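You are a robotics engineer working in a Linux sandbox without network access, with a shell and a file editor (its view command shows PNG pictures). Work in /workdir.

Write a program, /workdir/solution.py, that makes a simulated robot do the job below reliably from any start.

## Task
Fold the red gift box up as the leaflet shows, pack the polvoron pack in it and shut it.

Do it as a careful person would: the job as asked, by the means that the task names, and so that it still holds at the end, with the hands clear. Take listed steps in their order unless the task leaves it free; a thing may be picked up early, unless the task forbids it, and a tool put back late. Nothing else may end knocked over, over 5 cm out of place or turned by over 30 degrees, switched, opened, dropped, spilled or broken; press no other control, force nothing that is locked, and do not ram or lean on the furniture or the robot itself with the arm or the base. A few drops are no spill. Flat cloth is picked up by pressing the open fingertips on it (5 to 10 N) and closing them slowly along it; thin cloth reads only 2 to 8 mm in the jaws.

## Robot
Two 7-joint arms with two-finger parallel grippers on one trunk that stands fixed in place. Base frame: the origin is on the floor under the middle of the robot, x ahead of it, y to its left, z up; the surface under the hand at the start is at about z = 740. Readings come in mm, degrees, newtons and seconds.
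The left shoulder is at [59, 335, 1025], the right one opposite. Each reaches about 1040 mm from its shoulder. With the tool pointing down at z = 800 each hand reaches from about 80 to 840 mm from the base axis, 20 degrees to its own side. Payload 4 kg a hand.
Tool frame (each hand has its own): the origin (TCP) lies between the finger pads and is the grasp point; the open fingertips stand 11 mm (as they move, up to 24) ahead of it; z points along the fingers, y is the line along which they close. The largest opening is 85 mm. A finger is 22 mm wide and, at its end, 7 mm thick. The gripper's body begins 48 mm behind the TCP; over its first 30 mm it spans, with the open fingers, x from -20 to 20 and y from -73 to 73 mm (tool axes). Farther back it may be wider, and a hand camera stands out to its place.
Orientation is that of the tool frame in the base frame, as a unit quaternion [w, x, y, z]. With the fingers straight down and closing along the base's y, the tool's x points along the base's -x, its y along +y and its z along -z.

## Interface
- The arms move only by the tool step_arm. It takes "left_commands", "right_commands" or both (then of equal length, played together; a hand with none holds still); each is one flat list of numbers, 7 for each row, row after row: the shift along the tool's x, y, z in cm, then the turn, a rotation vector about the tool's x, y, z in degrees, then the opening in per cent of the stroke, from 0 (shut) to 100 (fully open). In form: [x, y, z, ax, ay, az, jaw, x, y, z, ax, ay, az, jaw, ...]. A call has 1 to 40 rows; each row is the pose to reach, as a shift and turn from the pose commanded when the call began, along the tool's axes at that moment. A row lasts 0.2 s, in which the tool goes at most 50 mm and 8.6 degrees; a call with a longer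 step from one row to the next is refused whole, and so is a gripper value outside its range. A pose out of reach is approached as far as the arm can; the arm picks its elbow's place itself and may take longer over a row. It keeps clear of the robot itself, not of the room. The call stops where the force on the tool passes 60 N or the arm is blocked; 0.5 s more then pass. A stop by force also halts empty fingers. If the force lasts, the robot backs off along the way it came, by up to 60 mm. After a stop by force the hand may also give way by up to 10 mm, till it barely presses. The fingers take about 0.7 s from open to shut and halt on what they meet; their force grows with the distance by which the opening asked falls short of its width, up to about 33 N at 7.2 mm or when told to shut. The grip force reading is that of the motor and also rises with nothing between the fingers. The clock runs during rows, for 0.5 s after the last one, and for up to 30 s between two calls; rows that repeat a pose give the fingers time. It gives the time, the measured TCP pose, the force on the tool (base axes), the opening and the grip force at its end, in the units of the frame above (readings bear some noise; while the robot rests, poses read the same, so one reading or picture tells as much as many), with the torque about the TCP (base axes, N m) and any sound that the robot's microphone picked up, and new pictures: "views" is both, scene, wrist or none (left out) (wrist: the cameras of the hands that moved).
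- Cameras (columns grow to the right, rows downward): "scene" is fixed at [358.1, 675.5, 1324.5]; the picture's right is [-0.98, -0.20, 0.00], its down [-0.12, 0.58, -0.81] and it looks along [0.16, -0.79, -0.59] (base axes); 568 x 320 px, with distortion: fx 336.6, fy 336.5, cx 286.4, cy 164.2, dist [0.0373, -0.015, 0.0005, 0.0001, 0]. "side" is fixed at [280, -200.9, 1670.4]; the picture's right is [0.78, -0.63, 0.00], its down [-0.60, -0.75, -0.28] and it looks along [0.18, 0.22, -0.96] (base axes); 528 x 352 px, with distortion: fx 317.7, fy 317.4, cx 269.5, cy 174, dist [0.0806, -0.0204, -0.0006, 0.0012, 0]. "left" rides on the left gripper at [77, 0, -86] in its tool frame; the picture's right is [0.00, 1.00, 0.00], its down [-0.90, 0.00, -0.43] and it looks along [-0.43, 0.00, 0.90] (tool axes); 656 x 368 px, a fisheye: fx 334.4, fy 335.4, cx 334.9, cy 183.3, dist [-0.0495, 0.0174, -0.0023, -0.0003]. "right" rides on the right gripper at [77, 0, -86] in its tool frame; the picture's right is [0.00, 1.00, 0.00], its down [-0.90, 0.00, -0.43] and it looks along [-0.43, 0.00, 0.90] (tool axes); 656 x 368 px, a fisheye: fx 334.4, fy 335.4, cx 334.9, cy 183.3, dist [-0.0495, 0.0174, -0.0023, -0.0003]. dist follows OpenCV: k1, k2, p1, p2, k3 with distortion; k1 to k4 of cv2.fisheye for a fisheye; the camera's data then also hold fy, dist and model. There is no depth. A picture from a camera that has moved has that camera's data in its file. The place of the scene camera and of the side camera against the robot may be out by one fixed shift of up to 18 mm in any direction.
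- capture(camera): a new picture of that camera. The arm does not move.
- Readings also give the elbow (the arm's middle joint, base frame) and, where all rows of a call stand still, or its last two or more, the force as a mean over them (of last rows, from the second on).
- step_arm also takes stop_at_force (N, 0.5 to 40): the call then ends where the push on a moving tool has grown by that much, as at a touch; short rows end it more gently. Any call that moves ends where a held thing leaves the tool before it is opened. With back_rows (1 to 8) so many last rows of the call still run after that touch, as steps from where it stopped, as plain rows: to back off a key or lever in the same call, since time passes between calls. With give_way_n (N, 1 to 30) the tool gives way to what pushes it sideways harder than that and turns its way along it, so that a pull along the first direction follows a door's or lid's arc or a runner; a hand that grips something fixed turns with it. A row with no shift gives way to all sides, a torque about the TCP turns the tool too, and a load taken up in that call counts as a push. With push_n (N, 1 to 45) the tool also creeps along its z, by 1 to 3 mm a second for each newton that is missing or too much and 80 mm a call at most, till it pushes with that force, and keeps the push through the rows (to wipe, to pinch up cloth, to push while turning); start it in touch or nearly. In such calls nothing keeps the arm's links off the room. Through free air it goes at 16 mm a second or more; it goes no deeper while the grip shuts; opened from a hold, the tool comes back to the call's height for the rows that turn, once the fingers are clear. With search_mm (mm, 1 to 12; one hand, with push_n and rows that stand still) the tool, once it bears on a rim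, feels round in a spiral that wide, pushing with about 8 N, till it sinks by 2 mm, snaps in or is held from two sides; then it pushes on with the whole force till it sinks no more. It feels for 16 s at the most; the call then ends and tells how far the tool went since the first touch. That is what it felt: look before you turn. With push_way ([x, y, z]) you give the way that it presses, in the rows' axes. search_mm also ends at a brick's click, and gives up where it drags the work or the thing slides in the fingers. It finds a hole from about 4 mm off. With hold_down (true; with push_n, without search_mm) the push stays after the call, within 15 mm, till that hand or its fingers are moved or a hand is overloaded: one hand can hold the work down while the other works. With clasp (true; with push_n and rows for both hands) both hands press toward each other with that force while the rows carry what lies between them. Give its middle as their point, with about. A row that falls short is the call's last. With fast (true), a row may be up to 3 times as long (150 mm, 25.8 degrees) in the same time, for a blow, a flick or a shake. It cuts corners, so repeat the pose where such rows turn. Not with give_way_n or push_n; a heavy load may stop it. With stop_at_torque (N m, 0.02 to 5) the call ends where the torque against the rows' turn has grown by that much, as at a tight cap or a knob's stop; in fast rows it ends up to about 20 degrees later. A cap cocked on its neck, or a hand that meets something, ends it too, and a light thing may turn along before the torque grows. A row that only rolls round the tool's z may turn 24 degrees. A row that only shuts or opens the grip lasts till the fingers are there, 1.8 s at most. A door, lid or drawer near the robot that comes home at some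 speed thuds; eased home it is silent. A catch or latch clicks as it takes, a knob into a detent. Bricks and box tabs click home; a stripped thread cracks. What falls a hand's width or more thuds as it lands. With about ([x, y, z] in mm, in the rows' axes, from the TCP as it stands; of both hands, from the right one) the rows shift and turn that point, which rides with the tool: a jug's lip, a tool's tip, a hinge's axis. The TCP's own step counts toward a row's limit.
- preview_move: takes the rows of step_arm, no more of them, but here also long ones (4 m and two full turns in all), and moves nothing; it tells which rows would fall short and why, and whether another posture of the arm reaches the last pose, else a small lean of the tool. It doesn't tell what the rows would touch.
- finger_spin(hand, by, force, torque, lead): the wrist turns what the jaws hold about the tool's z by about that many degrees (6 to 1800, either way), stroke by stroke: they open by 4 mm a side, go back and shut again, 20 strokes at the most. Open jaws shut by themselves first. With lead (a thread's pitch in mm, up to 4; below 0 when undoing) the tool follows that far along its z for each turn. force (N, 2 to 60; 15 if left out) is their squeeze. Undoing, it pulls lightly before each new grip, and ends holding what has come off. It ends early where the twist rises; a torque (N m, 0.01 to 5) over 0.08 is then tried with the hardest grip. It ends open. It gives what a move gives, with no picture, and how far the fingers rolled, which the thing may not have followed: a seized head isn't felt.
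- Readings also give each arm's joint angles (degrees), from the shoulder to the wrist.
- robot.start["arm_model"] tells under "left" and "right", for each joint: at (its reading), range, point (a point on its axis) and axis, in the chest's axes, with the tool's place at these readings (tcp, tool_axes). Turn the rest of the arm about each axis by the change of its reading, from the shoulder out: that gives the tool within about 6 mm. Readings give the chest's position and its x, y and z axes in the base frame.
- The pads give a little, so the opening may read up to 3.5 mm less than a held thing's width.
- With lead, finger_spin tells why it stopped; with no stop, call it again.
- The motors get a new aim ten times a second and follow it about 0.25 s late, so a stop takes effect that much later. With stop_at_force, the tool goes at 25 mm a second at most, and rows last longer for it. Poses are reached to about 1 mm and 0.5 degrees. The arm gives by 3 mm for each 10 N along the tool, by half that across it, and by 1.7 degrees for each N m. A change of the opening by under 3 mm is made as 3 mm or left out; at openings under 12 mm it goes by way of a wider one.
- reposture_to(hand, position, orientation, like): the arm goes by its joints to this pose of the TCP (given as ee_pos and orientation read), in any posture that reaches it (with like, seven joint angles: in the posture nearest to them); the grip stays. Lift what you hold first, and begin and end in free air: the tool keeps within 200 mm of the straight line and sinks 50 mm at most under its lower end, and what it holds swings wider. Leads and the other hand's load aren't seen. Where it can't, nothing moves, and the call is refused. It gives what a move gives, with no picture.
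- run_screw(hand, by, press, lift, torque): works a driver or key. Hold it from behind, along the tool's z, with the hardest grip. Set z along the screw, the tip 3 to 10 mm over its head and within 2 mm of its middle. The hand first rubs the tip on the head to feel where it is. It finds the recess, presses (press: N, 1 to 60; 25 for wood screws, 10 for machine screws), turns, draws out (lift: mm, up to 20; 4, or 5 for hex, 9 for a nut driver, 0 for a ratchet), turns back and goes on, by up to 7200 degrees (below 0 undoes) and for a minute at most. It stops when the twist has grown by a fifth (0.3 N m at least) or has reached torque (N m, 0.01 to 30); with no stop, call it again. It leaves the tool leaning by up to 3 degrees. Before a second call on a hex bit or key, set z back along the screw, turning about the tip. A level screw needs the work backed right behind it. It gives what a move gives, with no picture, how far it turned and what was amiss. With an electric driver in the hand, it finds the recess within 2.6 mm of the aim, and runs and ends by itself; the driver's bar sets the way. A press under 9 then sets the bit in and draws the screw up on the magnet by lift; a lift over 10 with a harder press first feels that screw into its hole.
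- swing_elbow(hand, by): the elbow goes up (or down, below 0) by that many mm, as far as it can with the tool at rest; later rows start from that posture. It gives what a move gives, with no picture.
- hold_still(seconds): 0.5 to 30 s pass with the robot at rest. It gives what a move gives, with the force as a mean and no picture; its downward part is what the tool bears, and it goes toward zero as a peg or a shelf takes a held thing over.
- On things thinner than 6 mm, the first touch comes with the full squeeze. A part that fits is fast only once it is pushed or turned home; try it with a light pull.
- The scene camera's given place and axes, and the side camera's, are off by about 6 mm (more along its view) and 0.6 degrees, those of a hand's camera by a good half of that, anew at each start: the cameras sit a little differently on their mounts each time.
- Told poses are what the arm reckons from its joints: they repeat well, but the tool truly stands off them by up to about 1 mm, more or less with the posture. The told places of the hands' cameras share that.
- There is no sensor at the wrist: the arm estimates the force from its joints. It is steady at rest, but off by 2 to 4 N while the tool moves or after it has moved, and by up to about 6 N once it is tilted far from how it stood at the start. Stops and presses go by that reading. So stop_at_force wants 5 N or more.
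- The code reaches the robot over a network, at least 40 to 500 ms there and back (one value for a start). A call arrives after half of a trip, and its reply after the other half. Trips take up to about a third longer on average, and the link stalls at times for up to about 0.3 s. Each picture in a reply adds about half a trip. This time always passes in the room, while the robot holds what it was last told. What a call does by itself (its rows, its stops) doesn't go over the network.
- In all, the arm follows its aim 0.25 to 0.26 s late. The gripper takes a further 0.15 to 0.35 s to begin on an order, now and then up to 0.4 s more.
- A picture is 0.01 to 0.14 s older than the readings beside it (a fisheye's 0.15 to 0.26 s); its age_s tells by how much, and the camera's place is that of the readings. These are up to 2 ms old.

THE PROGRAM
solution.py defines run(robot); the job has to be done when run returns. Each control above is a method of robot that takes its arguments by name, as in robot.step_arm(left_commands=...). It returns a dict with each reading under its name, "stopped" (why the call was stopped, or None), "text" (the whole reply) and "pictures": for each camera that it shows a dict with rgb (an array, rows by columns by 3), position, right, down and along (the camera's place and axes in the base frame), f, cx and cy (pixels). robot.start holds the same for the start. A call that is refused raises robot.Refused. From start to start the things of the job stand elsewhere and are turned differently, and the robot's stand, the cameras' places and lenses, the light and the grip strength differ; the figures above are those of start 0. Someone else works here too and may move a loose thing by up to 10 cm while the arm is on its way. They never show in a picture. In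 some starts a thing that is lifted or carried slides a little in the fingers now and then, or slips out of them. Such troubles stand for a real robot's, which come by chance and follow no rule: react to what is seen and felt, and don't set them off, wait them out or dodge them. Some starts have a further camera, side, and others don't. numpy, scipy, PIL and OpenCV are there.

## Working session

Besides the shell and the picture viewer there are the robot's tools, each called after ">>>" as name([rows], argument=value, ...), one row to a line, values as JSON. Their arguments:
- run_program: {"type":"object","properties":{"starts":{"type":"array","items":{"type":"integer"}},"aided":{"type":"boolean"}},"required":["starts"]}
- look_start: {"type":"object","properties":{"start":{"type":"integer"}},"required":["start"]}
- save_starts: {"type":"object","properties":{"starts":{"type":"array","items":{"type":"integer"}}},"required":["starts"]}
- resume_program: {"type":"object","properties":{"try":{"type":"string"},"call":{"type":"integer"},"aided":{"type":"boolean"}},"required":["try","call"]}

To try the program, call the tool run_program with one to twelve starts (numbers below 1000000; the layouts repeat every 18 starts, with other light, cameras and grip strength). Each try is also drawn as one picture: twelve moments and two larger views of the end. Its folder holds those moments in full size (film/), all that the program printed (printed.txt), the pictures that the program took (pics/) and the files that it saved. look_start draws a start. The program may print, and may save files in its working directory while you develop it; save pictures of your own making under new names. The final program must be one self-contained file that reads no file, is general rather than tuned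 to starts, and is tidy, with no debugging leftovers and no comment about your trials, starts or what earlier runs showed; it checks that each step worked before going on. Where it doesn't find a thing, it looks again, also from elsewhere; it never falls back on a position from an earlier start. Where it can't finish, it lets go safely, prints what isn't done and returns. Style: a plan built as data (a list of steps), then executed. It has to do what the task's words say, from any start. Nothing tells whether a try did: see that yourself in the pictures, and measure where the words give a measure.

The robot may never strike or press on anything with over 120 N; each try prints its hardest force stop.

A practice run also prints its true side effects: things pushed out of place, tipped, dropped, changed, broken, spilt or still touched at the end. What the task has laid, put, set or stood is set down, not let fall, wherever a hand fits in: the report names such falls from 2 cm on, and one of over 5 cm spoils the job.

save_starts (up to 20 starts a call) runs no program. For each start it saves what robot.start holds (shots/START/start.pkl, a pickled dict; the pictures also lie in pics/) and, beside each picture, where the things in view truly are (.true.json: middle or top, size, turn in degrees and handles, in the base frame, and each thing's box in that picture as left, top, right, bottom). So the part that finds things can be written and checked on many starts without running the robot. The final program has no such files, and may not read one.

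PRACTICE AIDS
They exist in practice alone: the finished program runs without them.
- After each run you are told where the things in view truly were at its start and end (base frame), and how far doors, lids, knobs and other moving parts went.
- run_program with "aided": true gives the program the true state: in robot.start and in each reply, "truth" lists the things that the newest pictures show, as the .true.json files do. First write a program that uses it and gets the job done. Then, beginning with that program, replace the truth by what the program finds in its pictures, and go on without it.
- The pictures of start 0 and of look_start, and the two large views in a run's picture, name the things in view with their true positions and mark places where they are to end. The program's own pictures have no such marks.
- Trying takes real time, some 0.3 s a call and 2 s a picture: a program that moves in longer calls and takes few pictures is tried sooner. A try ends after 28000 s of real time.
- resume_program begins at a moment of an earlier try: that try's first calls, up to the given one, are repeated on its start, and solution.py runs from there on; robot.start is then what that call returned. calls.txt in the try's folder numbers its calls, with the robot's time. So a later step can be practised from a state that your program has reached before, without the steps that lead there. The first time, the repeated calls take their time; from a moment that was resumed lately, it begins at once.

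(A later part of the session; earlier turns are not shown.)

View /workdir/start0/pics/000_side.png

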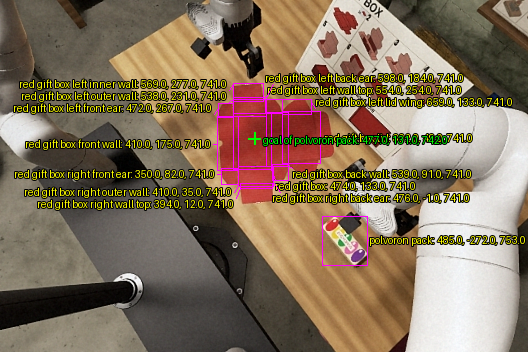

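>>> run_program(starts=[1,0,5,6,14], aided=true)

```text
start 1: the program ran to its end; ended at 29 s after 23 calls; force stops 0; side effects: none; picture: runs/034_start1/film.png
truly, at the start (base frame, mm): red gift box middle [486.0, 151.0, 741.0], turned 4.0 degrees; polvoron pack middle [469.0, -187.0, 753.0], turned -91.0 degrees; red gift box inside top [486.0, 155.0, 742.0], turned 4.0 degrees; red gift box back wall middle [481.0, 228.0, 741.0], turned to -0.0 degrees (shut 90.0, open 0.0); red gift box lid middle [476.0, 304.0, 741.0], turned to -0.0 degrees (shut 90.0, open 0.0); red gift box right lid wing middle [578.0, 312.0, 741.0], turned to 0.0 degrees (shut 90.0, open 0.0); red gift box left lid wing middle [375.0, 299.0, 741.0], turned to 0.0 degrees (shut 90.0, open 0.0); red gift box right back ear middle [591.0, 233.0, 741.0], turned to 0.0 degrees (shut 90.0, open 0.0); red gift box left back ear middle [371.0, 219.0, 741.0], turned to 0.0 degrees (shut 90.0, open 0.0); red gift box tuck flap middle [472.0, 376.0, 741.0], turned to -0.0 degrees (shut 90.0, open 0.0); red gift box right outer wall middle [603.0, 158.0, 741.0], turned to -0.0 degrees (shut 90.0, open 0.0); red gift box left outer wall middle [369.0, 144.0, 741.0], turned to -0.0 degrees (shut 90.0, open 0.0); red gift box right wall top middle [631.0, 160.0, 741.0], turned to -0.0 degrees (shut 90.0, open 0.0); red gift box left wall top middle [341.0, 142.0, 741.0], turned to -0.0 degrees (shut 90.0, open 0.0); red gift box front wall middle [491.0, 74.0, 741.0], turned to 0.0 degrees (shut 90.0, open 0.0); red gift box right inner wall middle [659.0, 162.0, 741.0], turned to -0.0 degrees (shut 90.0, open 0.0)
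truly, at the end (base frame, mm): red gift box middle [486.0, 151.0, 741.0], turned 4.0 degrees; polvoron pack middle [469.0, -187.0, 753.0], turned -91.0 degrees; red gift box inside top [486.0, 155.0, 742.0], turned 4.0 degrees; red gift box lid middle [476.0, 304.0, 741.0], turned to -0.0 degrees (shut 90.0, open 0.0); red gift box front wall middle [491.0, 74.0, 741.0], turned to 0.0 degrees (shut 90.0, open 0.0); red gift box left lid wing middle [375.0, 299.0, 741.0], turned to 0.0 degrees (shut 90.0, open 0.0); red gift box left front ear middle [381.0, 69.0, 741.0], turned to -0.0 degrees (shut 90.0, open 0.0); red gift box tuck flap middle [472.0, 376.0, 741.0], turned to -0.0 degrees (shut 90.0, open 0.0); red gift box back wall middle [481.0, 228.0, 741.0], turned to -0.0 degrees (shut 90.0, open 0.0); red gift box left back ear middle [371.0, 219.0, 741.0], turned to 0.0 degrees (shut 90.0, open 0.0); red gift box left outer wall middle [369.0, 144.0, 741.0], turned to -0.0 degrees (shut 90.0, open 0.0); red gift box right lid wing middle [578.0, 312.0, 741.0], turned to 0.0 degrees (shut 90.0, open 0.0); red gift box left wall top middle [341.0, 142.0, 741.0], turned to -0.0 degrees (shut 90.0, open 0.0); red gift box left inner wall middle [313.0, 140.0, 741.0], turned to -0.0 degrees (shut 90.0, open 0.0); red gift box right back ear middle [591.0, 233.0, 741.0], turned to 0.0 degrees (shut 90.0, open 0.0); red gift box right front ear middle [601.0, 83.0, 741.0], turned to -0.0 degrees (shut 90.0, open 0.0)
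truly, parts that move: red gift box back wall turns from 90 (shut) to 0 (open) degrees: -0 at the start, -0 to -0 on the way, -0 at the end; red gift box lid turns from 90 (shut) to 0 (open) degrees: -0 at the start, -0 to -0 on the way, -0 at the end; red gift box right lid wing turns from 90 (shut) to 0 (open) degrees: 0 at the start, 0 to 0 on the way, 0 at the end; red gift box left lid wing turns from 90 (shut) to 0 (open) degrees: 0 at the start, 0 to 0 on the way, 0 at the end; red gift box right back ear turns from 90 (shut) to 0 (open) degrees: 0 at the start, 0 to 0 on the way, 0 at the end; red gift box left back ear turns from 90 (shut) to 0 (open) degrees: 0 at the start, 0 to 0 on the way, 0 at the end; red gift box tuck flap turns from 90 (shut) to 0 (open) degrees: -0 at the start, -0 to -0 on the way, -0 at the end; red gift box right outer wall turns from 90 (shut) to 0 (open) degrees: -0 at the start, -0 to -0 on the way, -0 at the end
[('red gift box', [486.0, 151.0, 741.0], 4.0), ('polvoron pack', [469.0, -187.0, 753.0], -91.0), ('red gift box inside', None, 4.0)]

start 0: the program ran to its end; ended at 31 s after 23 calls; force stops 0; side effects: none; picture: runs/034_start0/film.png
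truly, at the start (base frame, mm): red gift box middle [474.0, 133.0, 741.0], turned -123.0 degrees; polvoron pack middle [485.0, -272.0, 753.0], turned -91.0 degrees; red gift box inside top [477.0, 131.0, 742.0], turned -123.0 degrees; red gift box left outer wall middle [538.0, 231.0, 741.0], turned to -0.0 degrees (shut 90.0, open 0.0); red gift box left wall top middle [554.0, 254.0, 741.0], turned to -0.0 degrees (shut 90.0, open 0.0); red gift box left front ear middle [472.0, 267.0, 741.0], turned to -0.0 degrees (shut 90.0, open 0.0); red gift box left back ear middle [598.0, 184.0, 741.0], turned to 0.0 degrees (shut 90.0, open 0.0); red gift box front wall middle [410.0, 175.0, 741.0], turned to 0.0 degrees (shut 90.0, open 0.0); red gift box left inner wall middle [569.0, 277.0, 741.0], turned to -0.0 degrees (shut 90.0, open 0.0); red gift box back wall middle [539.0, 91.0, 741.0], turned to -0.0 degrees (shut 90.0, open 0.0); red gift box left lid wing middle [659.0, 133.0, 741.0], turned to 0.0 degrees (shut 90.0, open 0.0); red gift box lid middle [602.0, 49.0, 741.0], turned to -0.0 degrees (shut 90.0, open 0.0); red gift box right outer wall middle [410.0, 35.0, 741.0], turned to -0.0 degrees (shut 90.0, open 0.0); red gift box right front ear middle [350.0, 82.0, 741.0], turned to -0.0 degrees (shut 90.0, open 0.0); red gift box right back ear middle [476.0, -1.0, 741.0], turned to 0.0 degrees (shut 90.0, open 0.0); red gift box right wall top middle [394.0, 12.0, 741.0], turned to -0.0 degrees (shut 90.0, open 0.0)
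truly, at the end (base frame, mm): red gift box middle [474.0, 133.0, 741.0], turned -123.0 degrees; polvoron pack middle [485.0, -272.0, 753.0], turned -91.0 degrees; red gift box inside top [477.0, 131.0, 742.0], turned -123.0 degrees; red gift box right back ear middle [476.0, -1.0, 741.0], turned to 0.0 degrees (shut 90.0, open 0.0); red gift box left front ear middle [472.0, 267.0, 741.0], turned to -0.0 degrees (shut 90.0, open 0.0); red gift box right wall top middle [394.0, 12.0, 741.0], turned to -0.0 degrees (shut 90.0, open 0.0); red gift box right inner wall middle [379.0, -11.0, 741.0], turned to -0.0 degrees (shut 90.0, open 0.0); red gift box right outer wall middle [410.0, 35.0, 741.0], turned to -0.0 degrees (shut 90.0, open 0.0); red gift box front wall middle [410.0, 175.0, 741.0], turned to 0.0 degrees (shut 90.0, open 0.0); red gift box left outer wall middle [538.0, 231.0, 741.0], turned to -0.0 degrees (shut 90.0, open 0.0); red gift box right lid wing middle [547.0, -37.0, 741.0], turned to 0.0 degrees (shut 90.0, open 0.0); red gift box left wall top middle [554.0, 254.0, 741.0], turned to -0.0 degrees (shut 90.0, open 0.0); red gift box left inner wall middle [569.0, 277.0, 741.0], turned to -0.0 degrees (shut 90.0, open 0.0); red gift box right front ear middle [350.0, 82.0, 741.0], turned to -0.0 degrees (shut 90.0, open 0.0); red gift box back wall middle [539.0, 91.0, 741.0], turned to -0.0 degrees (shut 90.0, open 0.0); red gift box left back ear middle [598.0, 184.0, 741.0], turned to 0.0 degrees (shut 90.0, open 0.0)
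truly, parts that move: red gift box left outer wall turns from 90 (shut) to 0 (open) degrees: -0 at the start, -0 to -0 on the way, -0 at the end; red gift box left wall top turns from 90 (shut) to 0 (open) degrees: -0 at the start, -0 to -0 on the way, -0 at the end; red gift box left front ear turns from 90 (shut) to 0 (open) degrees: -0 at the start, -0 to -0 on the way, -0 at the end; red gift box left back ear turns from 90 (shut) to 0 (open) degrees: 0 at the start, 0 to 0 on the way, 0 at the end; red gift box front wall turns from 90 (shut) to 0 (open) degrees: 0 at the start, 0 to 0 on the way, 0 at the end; red gift box left inner wall turns from 90 (shut) to 0 (open) degrees: -0 at the start, -0 to -0 on the way, -0 at the end; red gift box back wall turns from 90 (shut) to 0 (open) degrees: -0 at the start, -0 to -0 on the way, -0 at the end; red gift box left lid wing turns from 90 (shut) to 0 (open) degrees: 0 at the start, 0 to 0 on the way, 0 at the end
[('red gift box', [474.0, 133.0, 741.0], -123.0), ('polvoron pack', [485.0, -272.0, 753.0], -91.0), ('red gift box inside', None, -123.0)]

start 5: the program ran to its end; ended at 33 s after 23 calls; force stops 0; side effects: none; picture: runs/034_start5/film.png
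truly, at the start (base frame, mm): red gift box middle [377.0, 139.0, 741.0], turned -100.0 degrees; polvoron pack middle [486.0, -124.0, 753.0], turned -90.0 degrees; red gift box inside top [381.0, 139.0, 742.0], turned -100.0 degrees; red gift box left back ear middle [470.0, 236.0, 741.0], turned to 0.0 degrees (shut 90.0, open 0.0); red gift box left wall top middle [402.0, 283.0, 741.0], turned to -0.0 degrees (shut 90.0, open 0.0); red gift box left inner wall middle [407.0, 310.0, 741.0], turned to -0.0 degrees (shut 90.0, open 0.0); red gift box left outer wall middle [397.0, 255.0, 741.0], turned to -0.0 degrees (shut 90.0, open 0.0); red gift box right inner wall middle [348.0, -31.0, 741.0], turned to 0.0 degrees (shut 90.0, open 0.0); red gift box right back ear middle [433.0, 18.0, 741.0], turned to 0.0 degrees (shut 90.0, open 0.0); red gift box right wall top middle [353.0, -4.0, 741.0], turned to -0.0 degrees (shut 90.0, open 0.0); red gift box right lid wing middle [512.0, 13.0, 741.0], turned to 0.0 degrees (shut 90.0, open 0.0); red gift box left lid wing middle [547.0, 213.0, 741.0], turned to 0.0 degrees (shut 90.0, open 0.0); red gift box right outer wall middle [357.0, 24.0, 741.0], turned to -0.0 degrees (shut 90.0, open 0.0); red gift box left front ear middle [322.0, 261.0, 741.0], turned to -0.0 degrees (shut 90.0, open 0.0); red gift box back wall middle [453.0, 126.0, 741.0], turned to -0.0 degrees (shut 90.0, open 0.0); red gift box lid middle [528.0, 114.0, 741.0], turned to -0.0 degrees (shut 90.0, open 0.0)
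truly, at the end (base frame, mm): red gift box middle [377.0, 139.0, 741.0], turned -100.0 degrees; polvoron pack middle [486.0, -124.0, 753.0], turned -90.0 degrees; red gift box inside top [381.0, 139.0, 742.0], turned -100.0 degrees; red gift box right back ear middle [433.0, 18.0, 741.0], turned to 0.0 degrees (shut 90.0, open 0.0); red gift box left outer wall middle [397.0, 255.0, 741.0], turned to -0.0 degrees (shut 90.0, open 0.0); red gift box left wall top middle [402.0, 283.0, 741.0], turned to -0.0 degrees (shut 90.0, open 0.0); red gift box left back ear middle [470.0, 236.0, 741.0], turned to 0.0 degrees (shut 90.0, open 0.0); red gift box left inner wall middle [407.0, 310.0, 741.0], turned to -0.0 degrees (shut 90.0, open 0.0); red gift box right outer wall middle [357.0, 24.0, 741.0], turned to -0.0 degrees (shut 90.0, open 0.0); red gift box right wall top middle [353.0, -4.0, 741.0], turned to -0.0 degrees (shut 90.0, open 0.0); red gift box right inner wall middle [348.0, -31.0, 741.0], turned to 0.0 degrees (shut 90.0, open 0.0); red gift box right lid wing middle [512.0, 13.0, 741.0], turned to 0.0 degrees (shut 90.0, open 0.0); red gift box left front ear middle [322.0, 261.0, 741.0], turned to -0.0 degrees (shut 90.0, open 0.0); red gift box left lid wing middle [547.0, 213.0, 741.0], turned to 0.0 degrees (shut 90.0, open 0.0); red gift box back wall middle [453.0, 126.0, 741.0], turned to -0.0 degrees (shut 90.0, open 0.0); red gift box right front ear middle [284.0, 43.0, 741.0], turned to -0.0 degrees (shut 90.0, open 0.0)
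truly, parts that move: red gift box left back ear turns from 90 (shut) to 0 (open) degrees: 0 at the start, 0 to 0 on the way, 0 at the end; red gift box left wall top turns from 90 (shut) to 0 (open) degrees: -0 at the start, -0 to -0 on the way, -0 at the end; red gift box left inner wall turns from 90 (shut) to 0 (open) degrees: -0 at the start, -0 to -0 on the way, -0 at the end; red gift box left outer wall turns from 90 (shut) to 0 (open) degrees: -0 at the start, -0 to -0 on the way, -0 at the end; red gift box right inner wall turns from 90 (shut) to 0 (open) degrees: 0 at the start, 0 to 0 on the way, 0 at the end; red gift box right back ear turns from 90 (shut) to 0 (open) degrees: 0 at the start, 0 to 0 on the way, 0 at the end; red gift box right wall top turns from 90 (shut) to 0 (open) degrees: -0 at the start, -0 to -0 on the way, -0 at the end; red gift box right lid wing turns from 90 (shut) to 0 (open) degrees: 0 at the start, 0 to 0 on the way, 0 at the end
[('red gift box', [377.0, 139.0, 741.0], -100.0), ('polvoron pack', [486.0, -124.0, 753.0], -90.0), ('red gift box inside', None, -100.0)]

start 6: the program crashed; ended at 23 s after 17 calls; force stops 0; side effects: none; picture: runs/034_start6/film.png
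truly, at the start (base frame, mm): red gift box middle [402.0, 169.0, 741.0], turned -124.0 degrees; polvoron pack middle [421.0, -148.0, 753.0], turned -90.0 degrees; red gift box inside top [406.0, 167.0, 742.0], turned -124.0 degrees; red gift box right lid wing middle [474.0, -2.0, 741.0], turned to 0.0 degrees (shut 90.0, open 0.0); red gift box right back ear middle [404.0, 35.0, 741.0], turned to 0.0 degrees (shut 90.0, open 0.0); red gift box lid middle [529.0, 84.0, 741.0], turned to -0.0 degrees (shut 90.0, open 0.0); red gift box tuck flap middle [590.0, 43.0, 741.0], turned to -0.0 degrees (shut 90.0, open 0.0); red gift box right wall top middle [322.0, 48.0, 741.0], turned to -0.0 degrees (shut 90.0, open 0.0); red gift box right inner wall middle [306.0, 25.0, 741.0], turned to -0.0 degrees (shut 90.0, open 0.0); red gift box right outer wall middle [337.0, 72.0, 741.0], turned to -0.0 degrees (shut 90.0, open 0.0); red gift box back wall middle [466.0, 126.0, 741.0], turned to -0.0 degrees (shut 90.0, open 0.0); red gift box left inner wall middle [498.0, 313.0, 741.0], turned to -0.0 degrees (shut 90.0, open 0.0); red gift box left wall top middle [483.0, 290.0, 741.0], turned to -0.0 degrees (shut 90.0, open 0.0); red gift box left outer wall middle [467.0, 266.0, 741.0], turned to -0.0 degrees (shut 90.0, open 0.0); red gift box left front ear middle [401.0, 302.0, 741.0], turned to -0.0 degrees (shut 90.0, open 0.0); red gift box left back ear middle [526.0, 219.0, 741.0], turned to 0.0 degrees (shut 90.0, open 0.0)
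truly, at the end (base frame, mm): red gift box middle [402.0, 169.0, 741.0], turned -124.0 degrees; polvoron pack middle [421.0, -148.0, 753.0], turned -90.0 degrees; red gift box inside top [406.0, 167.0, 742.0], turned -124.0 degrees; red gift box left outer wall middle [467.0, 266.0, 741.0], turned to -0.0 degrees (shut 90.0, open 0.0); red gift box left wall top middle [483.0, 290.0, 741.0], turned to -0.0 degrees (shut 90.0, open 0.0); red gift box right lid wing middle [474.0, -2.0, 741.0], turned to 0.0 degrees (shut 90.0, open 0.0); red gift box left inner wall middle [498.0, 313.0, 741.0], turned to -0.0 degrees (shut 90.0, open 0.0); red gift box left front ear middle [401.0, 302.0, 741.0], turned to -0.0 degrees (shut 90.0, open 0.0); red gift box right back ear middle [404.0, 35.0, 741.0], turned to 0.0 degrees (shut 90.0, open 0.0); red gift box left back ear middle [526.0, 219.0, 741.0], turned to 0.0 degrees (shut 90.0, open 0.0); red gift box lid middle [529.0, 84.0, 741.0], turned to -0.0 degrees (shut 90.0, open 0.0); red gift box back wall middle [466.0, 126.0, 741.0], turned to -0.0 degrees (shut 90.0, open 0.0); red gift box tuck flap middle [590.0, 43.0, 741.0], turned to -0.0 degrees (shut 90.0, open 0.0); red gift box front wall middle [339.0, 211.0, 741.0], turned to 0.0 degrees (shut 90.0, open 0.0); red gift box right outer wall middle [337.0, 72.0, 741.0], turned to -0.0 degrees (shut 90.0, open 0.0); red gift box right wall top middle [322.0, 48.0, 741.0], turned to -0.0 degrees (shut 90.0, open 0.0)
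truly, parts that move: red gift box right lid wing turns from 90 (shut) to 0 (open) degrees: 0 at the start, 0 to 0 on the way, 0 at the end; red gift box right back ear turns from 90 (shut) to 0 (open) degrees: 0 at the start, 0 to 0 on the way, 0 at the end; red gift box lid turns from 90 (shut) to 0 (open) degrees: -0 at the start, -0 to -0 on the way, -0 at the end; red gift box tuck flap turns from 90 (shut) to 0 (open) degrees: -0 at the start, -0 to -0 on the way, -0 at the end; red gift box right wall top turns from 90 (shut) to 0 (open) degrees: -0 at the start, -0 to -0 on the way, -0 at the end; red gift box right inner wall turns from 90 (shut) to 0 (open) degrees: -0 at the start, -0 to -0 on the way, -0 at the end; red gift box right outer wall turns from 90 (shut) to 0 (open) degrees: -0 at the start, -0 to -0 on the way, -0 at the end; red gift box back wall turns from 90 (shut) to 0 (open) degrees: -0 at the start, -0 to -0 on the way, -0 at the end
Traceback (most recent call last):
  File "solution.py", line 231, in run
    go(B,left=Tip((70,150,210),0,opening=85),right=Tip((70,-150,210),0,opening=85)); shot('c3')
    ~~^^^^^^^^^^^^^^^^^^^^^^^^^^^^^^^^^^^^^^^^^^^^^^^^^^^^^^^^^^^^^^^^^^^^^^^^^^^^^
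  File "solution.py", line 216, in go
    def go(F,**k): a.follow({h:[F.state(h,t)] for h,t in k.items()},hold=2)
                   ~~~~~~~~^^^^^^^^^^^^^^^^^^^^^^^^^^^^^^^^^^^^^^^^^^^^^^^^
  File "solution.py", line 194, in follow
    raise Trouble(f"the {hand} hand can't reach that far")
<run_path>.Trouble: the left hand can't reach that far

start 14: the program crashed; ended at 20 s after 17 calls; force stops 0; side effects: none; picture: runs/034_start14/film.png
truly, at the start (base frame, mm): red gift box middle [349.0, 288.0, 741.0], turned -88.0 degrees; polvoron pack middle [380.0, -75.0, 753.0], turned -90.0 degrees; red gift box inside top [353.0, 288.0, 742.0], turned -88.0 degrees; red gift box right inner wall middle [356.0, 115.0, 741.0], turned to -0.0 degrees (shut 90.0, open 0.0); red gift box right wall top middle [355.0, 143.0, 741.0], turned to -0.0 degrees (shut 90.0, open 0.0); red gift box left inner wall middle [342.0, 461.0, 741.0], turned to -0.0 degrees (shut 90.0, open 0.0); red gift box left lid wing middle [499.0, 396.0, 741.0], turned to 0.0 degrees (shut 90.0, open 0.0); red gift box left back ear middle [420.0, 401.0, 741.0], turned to 0.0 degrees (shut 90.0, open 0.0); red gift box right outer wall middle [354.0, 171.0, 741.0], turned to -0.0 degrees (shut 90.0, open 0.0); red gift box left wall top middle [343.0, 433.0, 741.0], turned to -0.0 degrees (shut 90.0, open 0.0); red gift box right back ear middle [429.0, 181.0, 741.0], turned to 0.0 degrees (shut 90.0, open 0.0); red gift box right front ear middle [278.0, 175.0, 741.0], turned to -0.0 degrees (shut 90.0, open 0.0); red gift box left outer wall middle [344.0, 405.0, 741.0], turned to -0.0 degrees (shut 90.0, open 0.0); red gift box right lid wing middle [508.0, 193.0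, 741.0], turned to 0.0 degrees (shut 90.0, open 0.0); red gift box left front ear middle [269.0, 395.0, 741.0], turned to -0.0 degrees (shut 90.0, open 0.0); red gift box lid middle [502.0, 294.0, 741.0], turned to -0.0 degrees (shut 90.0, open 0.0)
truly, at the end (base frame, mm): red gift box middle [349.0, 288.0, 741.0], turned -88.0 degrees; polvoron pack middle [380.0, -75.0, 753.0], turned -90.0 degrees; red gift box inside top [353.0, 288.0, 742.0], turned -88.0 degrees; red gift box back wall middle [426.0, 291.0, 741.0], turned to -0.0 degrees (shut 90.0, open 0.0); red gift box lid middle [502.0, 294.0, 741.0], turned to -0.0 degrees (shut 90.0, open 0.0); red gift box left back ear middle [420.0, 401.0, 741.0], turned to 0.0 degrees (shut 90.0, open 0.0); red gift box right inner wall middle [356.0, 115.0, 741.0], turned to -0.0 degrees (shut 90.0, open 0.0); red gift box left lid wing middle [499.0, 396.0, 741.0], turned to 0.0 degrees (shut 90.0, open 0.0); red gift box right back ear middle [429.0, 181.0, 741.0], turned to 0.0 degrees (shut 90.0, open 0.0); red gift box left outer wall middle [344.0, 405.0, 741.0], turned to -0.0 degrees (shut 90.0, open 0.0); red gift box right wall top middle [355.0, 143.0, 741.0], turned to -0.0 degrees (shut 90.0, open 0.0); red gift box right lid wing middle [508.0, 193.0, 741.0], turned to 0.0 degrees (shut 90.0, open 0.0); red gift box front wall middle [272.0, 285.0, 741.0], turned to 0.0 degrees (shut 90.0, open 0.0); red gift box right outer wall middle [354.0, 171.0, 741.0], turned to -0.0 degrees (shut 90.0, open 0.0); red gift box left wall top middle [343.0, 433.0, 741.0], turned to -0.0 degrees (shut 90.0, open 0.0); red gift box tuck flap middle [574.0, 297.0, 741.0], turned to -0.0 degrees (shut 90.0, open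 0.0)
truly, parts that move: red gift box right inner wall turns from 90 (shut) to 0 (open) degrees: -0 at the start, -0 to -0 on the way, -0 at the end; red gift box right wall top turns from 90 (shut) to 0 (open) degrees: -0 at the start, -0 to -0 on the way, -0 at the end; red gift box left inner wall turns from 90 (shut) to 0 (open) degrees: -0 at the start, -0 to -0 on the way, -0 at the end; red gift box left lid wing turns from 90 (shut) to 0 (open) degrees: 0 at the start, 0 to 0 on the way, 0 at the end; red gift box left back ear turns from 90 (shut) to 0 (open) degrees: 0 at the start, 0 to 0 on the way, 0 at the end; red gift box right outer wall turns from 90 (shut) to 0 (open) degrees: -0 at the start, -0 to -0 on the way, -0 at the end; red gift box left wall top turns from 90 (shut) to 0 (open) degrees: -0 at the start, -0 to -0 on the way, -0 at the end; red gift box right back ear turns from 90 (shut) to 0 (open) degrees: 0 at the start, 0 to 0 on the way, 0 at the end
Traceback (most recent call last):
  File "solution.py", line 231, in run
    go(B,left=Tip((70,150,210),0,opening=85),right=Tip((70,-150,210),0,opening=85)); shot('c3')
    ~~^^^^^^^^^^^^^^^^^^^^^^^^^^^^^^^^^^^^^^^^^^^^^^^^^^^^^^^^^^^^^^^^^^^^^^^^^^^^^
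  File "solution.py", line 216, in go
    def go(F,**k): a.follow({h:[F.state(h,t)] for h,t in k.items()},hold=2)
                   ~~~~~~~~^^^^^^^^^^^^^^^^^^^^^^^^^^^^^^^^^^^^^^^^^^^^^^^^
  File "solution.py", line 194, in follow
    raise Trouble(f"the {hand} hand can't reach that far")
<run_path>.Trouble: the left hand can't reach that far
```

```bash
cd /workdir; ls runs | tail -6
```

```text
033_start4
034_start0
034_start1
034_start14
034_start5
034_start6
```

```bash
cd /workdir; cat runs/034_start6/calls.txt | tail -4; ls runs/034_start1 runs/034_start1/pics; python3 - <<'P'
import pickle,cv2,numpy as np
L=pickle.load(open('runs/034_start1/log.pkl','rb'))
ims=[]
for tag,h,p,t in L:
    im=np.ascontiguousarray(p['rgb'][:,:,::-1]); im=cv2.resize(im,None,fx=.62,fy=.62,interpolation=cv2.INTER_AREA); cv2.putText(im,tag+h,(4,14),0,.5,(255,255,0)); ims.append(im)
while len(ims)%4: ims.append(ims[0]*0)
cv2.imwrite('v/a.png',np.vstack([np.hstack(ims[i:i+4]) for i in range(0,len(ims),4)]))
P
```

```text
14 19.0 s step_arm
15 19.2 s capture
16 19.5 s capture
17 22.4 s step_arm
runs/034_start1:
calls.txt
film
film.png
log.pkl
pics
printed.txt
solution.py

runs/034_start1/pics:
000_left.json
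000_left.png
000_right.json
000_right.png
000_scene.json
000_scene.png
000_side.json
000_side.png
002_left.json
002_left.png
003_right.json
003_right.png
006_left.json
006_left.png
007_right.json
007_right.png
009_right.json
009_right.png
012_right.json
012_right.png
014_left.json
014_left.png
015_right.json
015_right.png
018_left.json
018_left.png
019_right.json
019_right.png
022_left.json
022_left.png
023_right.json
023_right.png
025_left.json
025_left.png
026_right.json
026_right.png
027_side.json
027_side.png
```

View /workdir/v/a.png

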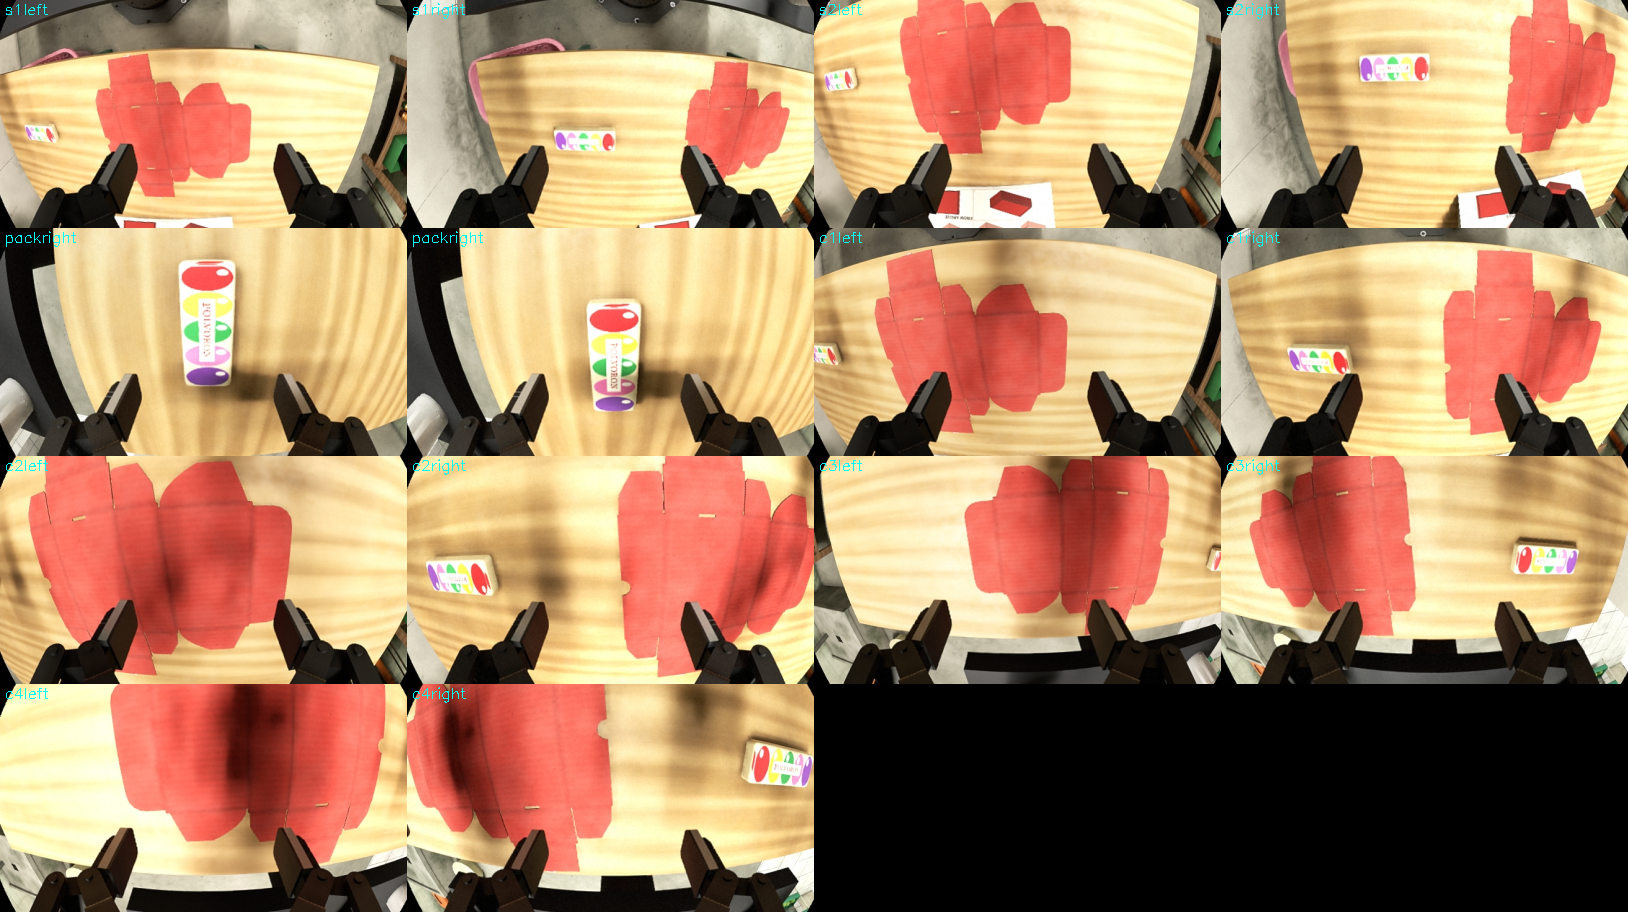

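```bash
cd /workdir; python3 - <<'P'
import pickle,numpy as np
np.set_printoptions(suppress=True,precision=1,linewidth=200)
for i in range(18):
    s=pickle.load(open(f'shots/{i}/start.pkl','rb'))
    if i==0: print([k for k in s]); print(s['arm_model']['left'])
    print(i,s['chest position'],np.array(s['left_ee_pos']),np.array(s['left_joint angles']),np.array(s['right_ee_pos']),np.array(s['right_joint angles']),list(s['pictures']))
P
```

```text
['stopped', 'text', 'clock', 'left_ee_pos', 'left_orientation', 'left_contact_force', 'left_moment', 'left_width', 'left_grasp_force', 'left_joint angles', 'left_elbow', 'right_ee_pos', 'right_orientation', 'right_contact_force', 'right_moment', 'right_width', 'right_grasp_force', 'right_joint angles', 'right_elbow', 'chest position', 'chest axes', 'pictures', 'arm_model']
{'at': [-5.79, 26.03, -35.79, 77.93, 15.08, 80.72, 150.38], 'range': [[-175.0, 175.0], [-126.0, 126.0], [-175.0, 175.0], [2.0, 145.0], [-175.0, 175.0], [-117.0, 117.0], [-175.0, 175.0]], 'point': [[60.0, 330.0, -128.4], [59.5, 335.3, 0.0], [150.7, 351.0, 189.0], [239.7, 354.8, 379.7], [415.8, 247.7, 347.9], [506.6, 195.9, 331.0], [506.7, 195.7, 163.5]], 'axis': [[0.0, 0.0, -1.0], [-0.101, 0.9949, 0.0], [0.4367, 0.0443, 0.8985], [0.4409, 0.8601, -0.2567], [0.8582, -0.4877, -0.1603], [0.4941, 0.8694, 0.0002], [0.001, -0.0003, -1.0]], 'slides': [False, False, False, False, False, False, False], 'tcp': [506.8, 195.7, 21.5], 'tool_axes': [[-1.0, -0.0002, -0.001], [-0.0002, 1.0, -0.0003], [0.001, -0.0003, -1.0]]}
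0 [0.0, -0.0, 1024.7] [ 506.7  195.9 1046.2] [ -5.8  26.  -35.8  77.9  15.1  80.7 150.4] [ 494.4 -225.3 1066.6] [-24.   31.1 -64.2  78.4  27.7  87.2 141.9] ['scene', 'right', 'left', 'side']
1 [-0.0, 0.0, 1024.8] [ 479.4  255.8 1018.1] [-30.6  30.5 -64.3  89.2  27.9  78.  143.5] [ 453.1  -78.5 1049.6] [ 20.3  23.3 -18.8  77.8   7.4  80.1 141.1] ['scene', 'right', 'left', 'side']
2 [0.2, -0.1, 1025.0] [ 503.9  416.5 1045. ] [  29.7   30.    67.5   83.4  -27.7   84.8 -142.5] [ 375.4  -26.6 1082.2] [ 44.   17.3   0.3  79.1  -0.1  83.6 136.4] ['scene', 'right', 'left', 'side']
3 [-0.1, -0.0, 1024.8] [ 473.1  593.8 1027.2] [ -13.    27.4   32.2   77.4  -14.4   79.2 -135.1] [ 373.8   39.6 1023.4] [ 52.1  25.1   4.1  78.3  -1.8  76.7 132. ] ['scene', 'right', 'left', 'side']
4 [0.0, -0.1, 1024.8] [ 512.3  182.3 1037.7] [ -3.9  27.7 -35.8  77.2  16.   80.1 148.5] [ 509.3 -274.9  989.5] [-28.   33.3 -57.1  87.8  28.5  74.6 147.6] ['scene', 'right', 'left', 'side']
5 [0.1, -0.0, 1025.0] [ 464.1  282.7 1071. ] [-34.3  23.  -60.2  85.1  19.9  83.4 153.7] [ 442.3 -125.5 1050.7] [  1.6  21.8 -38.7  83.7  13.7  79.3 139.3] ['scene', 'right', 'left', 'side']
6 [0.0, 0.0, 1024.9] [ 519.5  379.9 1039.1] [  26.4   26.7   51.9   82.1  -21.    81.2 -154.3] [457.3 -50.1 977.9] [ 23.7  28.4 -17.8  83.3   8.9  69.6 137.4] ['scene', 'right', 'left', 'side']
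7 [-0.1, 0.0, 1024.9] [ 504.7  371.5 1018.9] [  33.2   27.9   60.4   88.   -24.5   78.4 -150.8] [ 529.1 -123.4 1011.2] [  2.2  34.5 -39.1  72.7  21.2  79.8 140.2] ['scene', 'right', 'left', 'side']
8 [0.0, -0.1, 1024.7] [544.  436.5 993. ] [   8.8   30.    35.    80.8  -17.3   74.6 -152.9] [ 451.   -91.2 1035.2] [ 12.3  23.9 -29.   81.4  11.6  77.6 138.4] ['scene', 'right', 'left', 'side']
9 [-0.1, 0.0, 1025.0] [538.6 403.6 997.7] [  26.    34.8   60.3   83.   -30.2   79.6 -144.8] [ 454.   -70.  1041.9] [ 21.4  24.4 -18.4  77.6   7.5  79.5 140.4] ['scene', 'right', 'left', 'side']
10 [-0.1, -0.1, 1024.7] [ 499.9  212.1 1009.3] [-24.   38.5 -70.1  84.5  36.2  82.3 133. ] [ 499.5 -213.9 1029.3] [-18.6  30.3 -54.7  82.3  24.7  80.1 143.3] ['scene', 'right', 'left', 'side']
11 [-0.1, -0.2, 1024.9] [ 461.2  288.5 1055.1] [-39.   26.5 -68.4  88.   24.7  82.3 149.4] [ 451.3  -89.2 1054.7] [ 18.2  22.1 -20.   78.6   7.5  80.4 142. ] ['scene', 'right', 'left', 'side']
12 [-0.2, -0.1, 1024.7] [ 412.6  524.5 1082.8] [  -5.1   13.1   31.1   86.2   -6.8   82.6 -143.6] [ 376.7    6.3 1031.9] [ 45.3  21.8  -1.9  81.8   0.7  76.3 132.8] ['scene', 'right', 'left', 'side']
13 [0.0, -0.1, 1024.8] [ 533.4  537.3 1008.5] [   0.3   33.9   43.4   74.2  -22.8   80.6 -138.3] [ 376.4  -18.7 1041.2] [ 42.9  19.1  -2.1  84.1   0.7  76.7 134.9] ['scene', 'right', 'left', 'side']
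14 [0.1, 0.2, 1024.8] [ 481.7  578.1 1021.1] [  -6.6   28.6   39.4   78.7  -18.    79.  -133.7] [ 376.    12.5 1042.5] [ 47.8  22.    1.   79.5  -0.4  78.5 133.2] ['scene', 'right', 'left', 'side']
15 [-0.0, 0.0, 1024.9] [485.8 244.6 988.1] [-18.3  26.1 -43.6  91.8  18.9  69.7 150.9] [ 428.2 -167.3 1072.3] [ -9.3  17.8 -45.2  85.9  12.7  81.5 143.6] ['scene', 'right', 'left', 'side']
16 [-0.0, 0.3, 1025.0] [ 437.5  322.7 1079.6] [-52.1  29.2 -84.   88.6  29.1  88.3 148. ] [ 374.3  -37.2 1025. ] [ 37.1  18.2  -7.9  88.7   2.6  73.3 134.5] ['scene', 'right', 'left', 'side']
17 [0.0, 0.2, 1024.7] [ 519.7  159.9 1005.9] [ -4.2  32.3 -41.8  78.4  21.5  77.1 142.2] [ 472.3 -269.1 1078.1] [-36.5  31.3 -75.8  82.2  30.2  89.3 142.6] ['scene', 'right', 'left', 'side']
```

View /workdir/runs/034_start6/film.png

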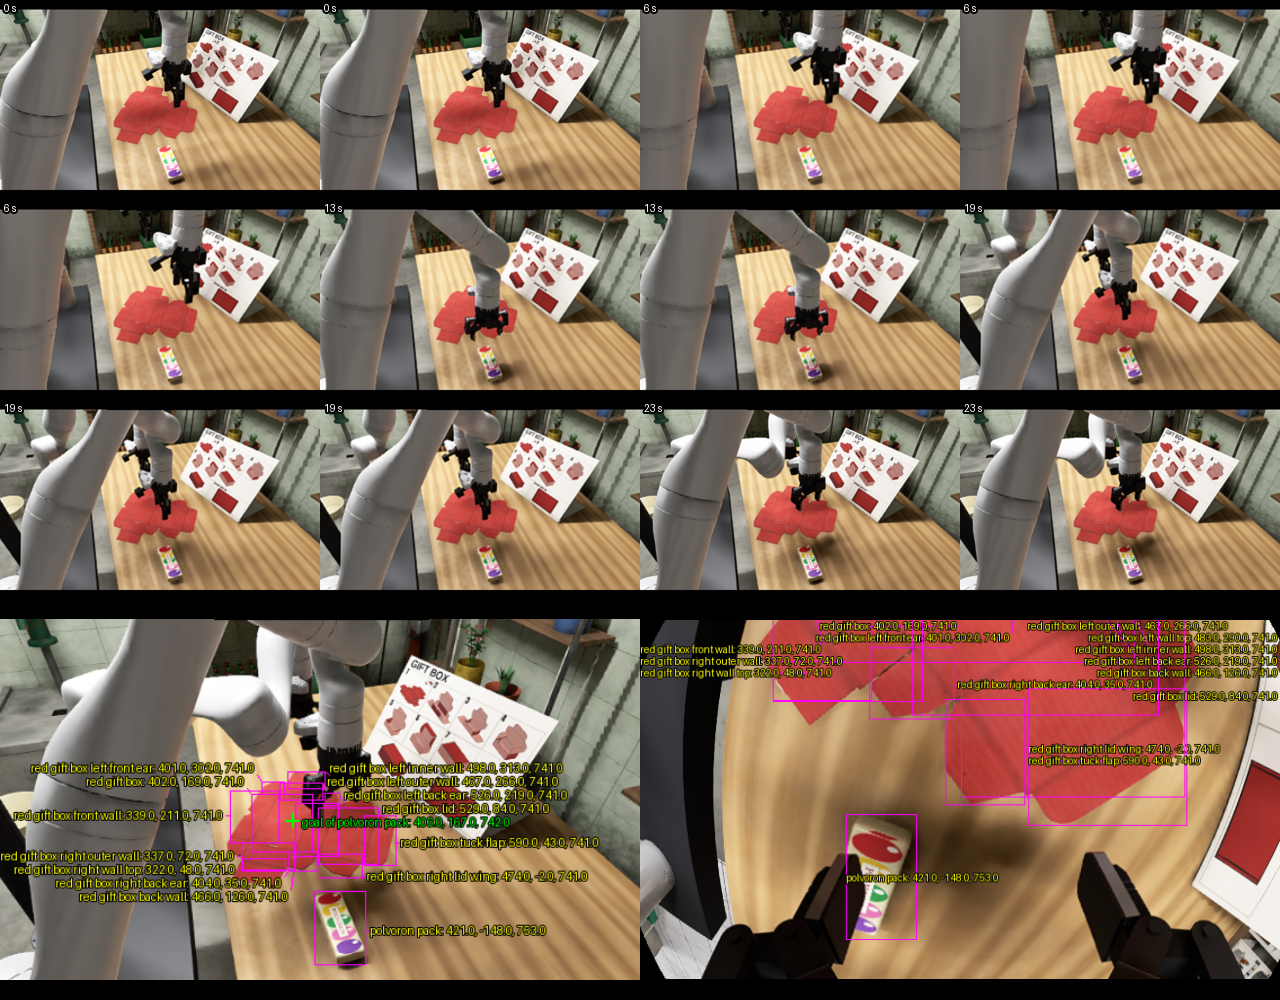

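```bash
cd /workdir
python3 - <<'P'
import pickle,cv2,numpy as np
from lib import *
L=pickle.load(open('runs/034_start1/log.pkl','rb'))
print({k:(v if k!='rgb' else v.shape) for k,v in L[0][2].items()})
for s in (1,0,5):
  L=pickle.load(open(f'runs/034_start{s}/log.pkl','rb'))
  tag,h,p,t=L[7]
  im=p['rgb'].astype(float); R,G,B=im.transpose(2,0,1)
  f=(R-G)/(R+G+20)
  g=(G-B)/(R+G+20)
  out=np.hstack([p['rgb'][:,:,::-1],cv2.applyColorMap(np.clip(f*400,0,255).astype('uint8'),cv2.COLORMAP_JET)])
  cv2.imwrite(f'v/t{s}.png',out)
cv2.imwrite('v/a.png',np.vstack([cv2.imread(f'v/t{s}.png') for s in (1,0,5)]))
P
```

```text
{'position': array([ 222.4,  299.8, 1137.9]), 'right': array([-1.1e-03,  1.0e+00, -4.0e-04]), 'down': array([0.9027, 0.0011, 0.4303]), 'along': array([ 4.303e-01,  1.000e-04, -9.027e-01]), 'f': 334.4, 'cx': 334.9, 'cy': 183.3, 'fy': 335.4, 'dist': array([-0.0495,  0.0174, -0.0023, -0.0003]), 'model': 'fisheye', 'age_s': 0.194, 'rgb': (368, 656, 3)}
```

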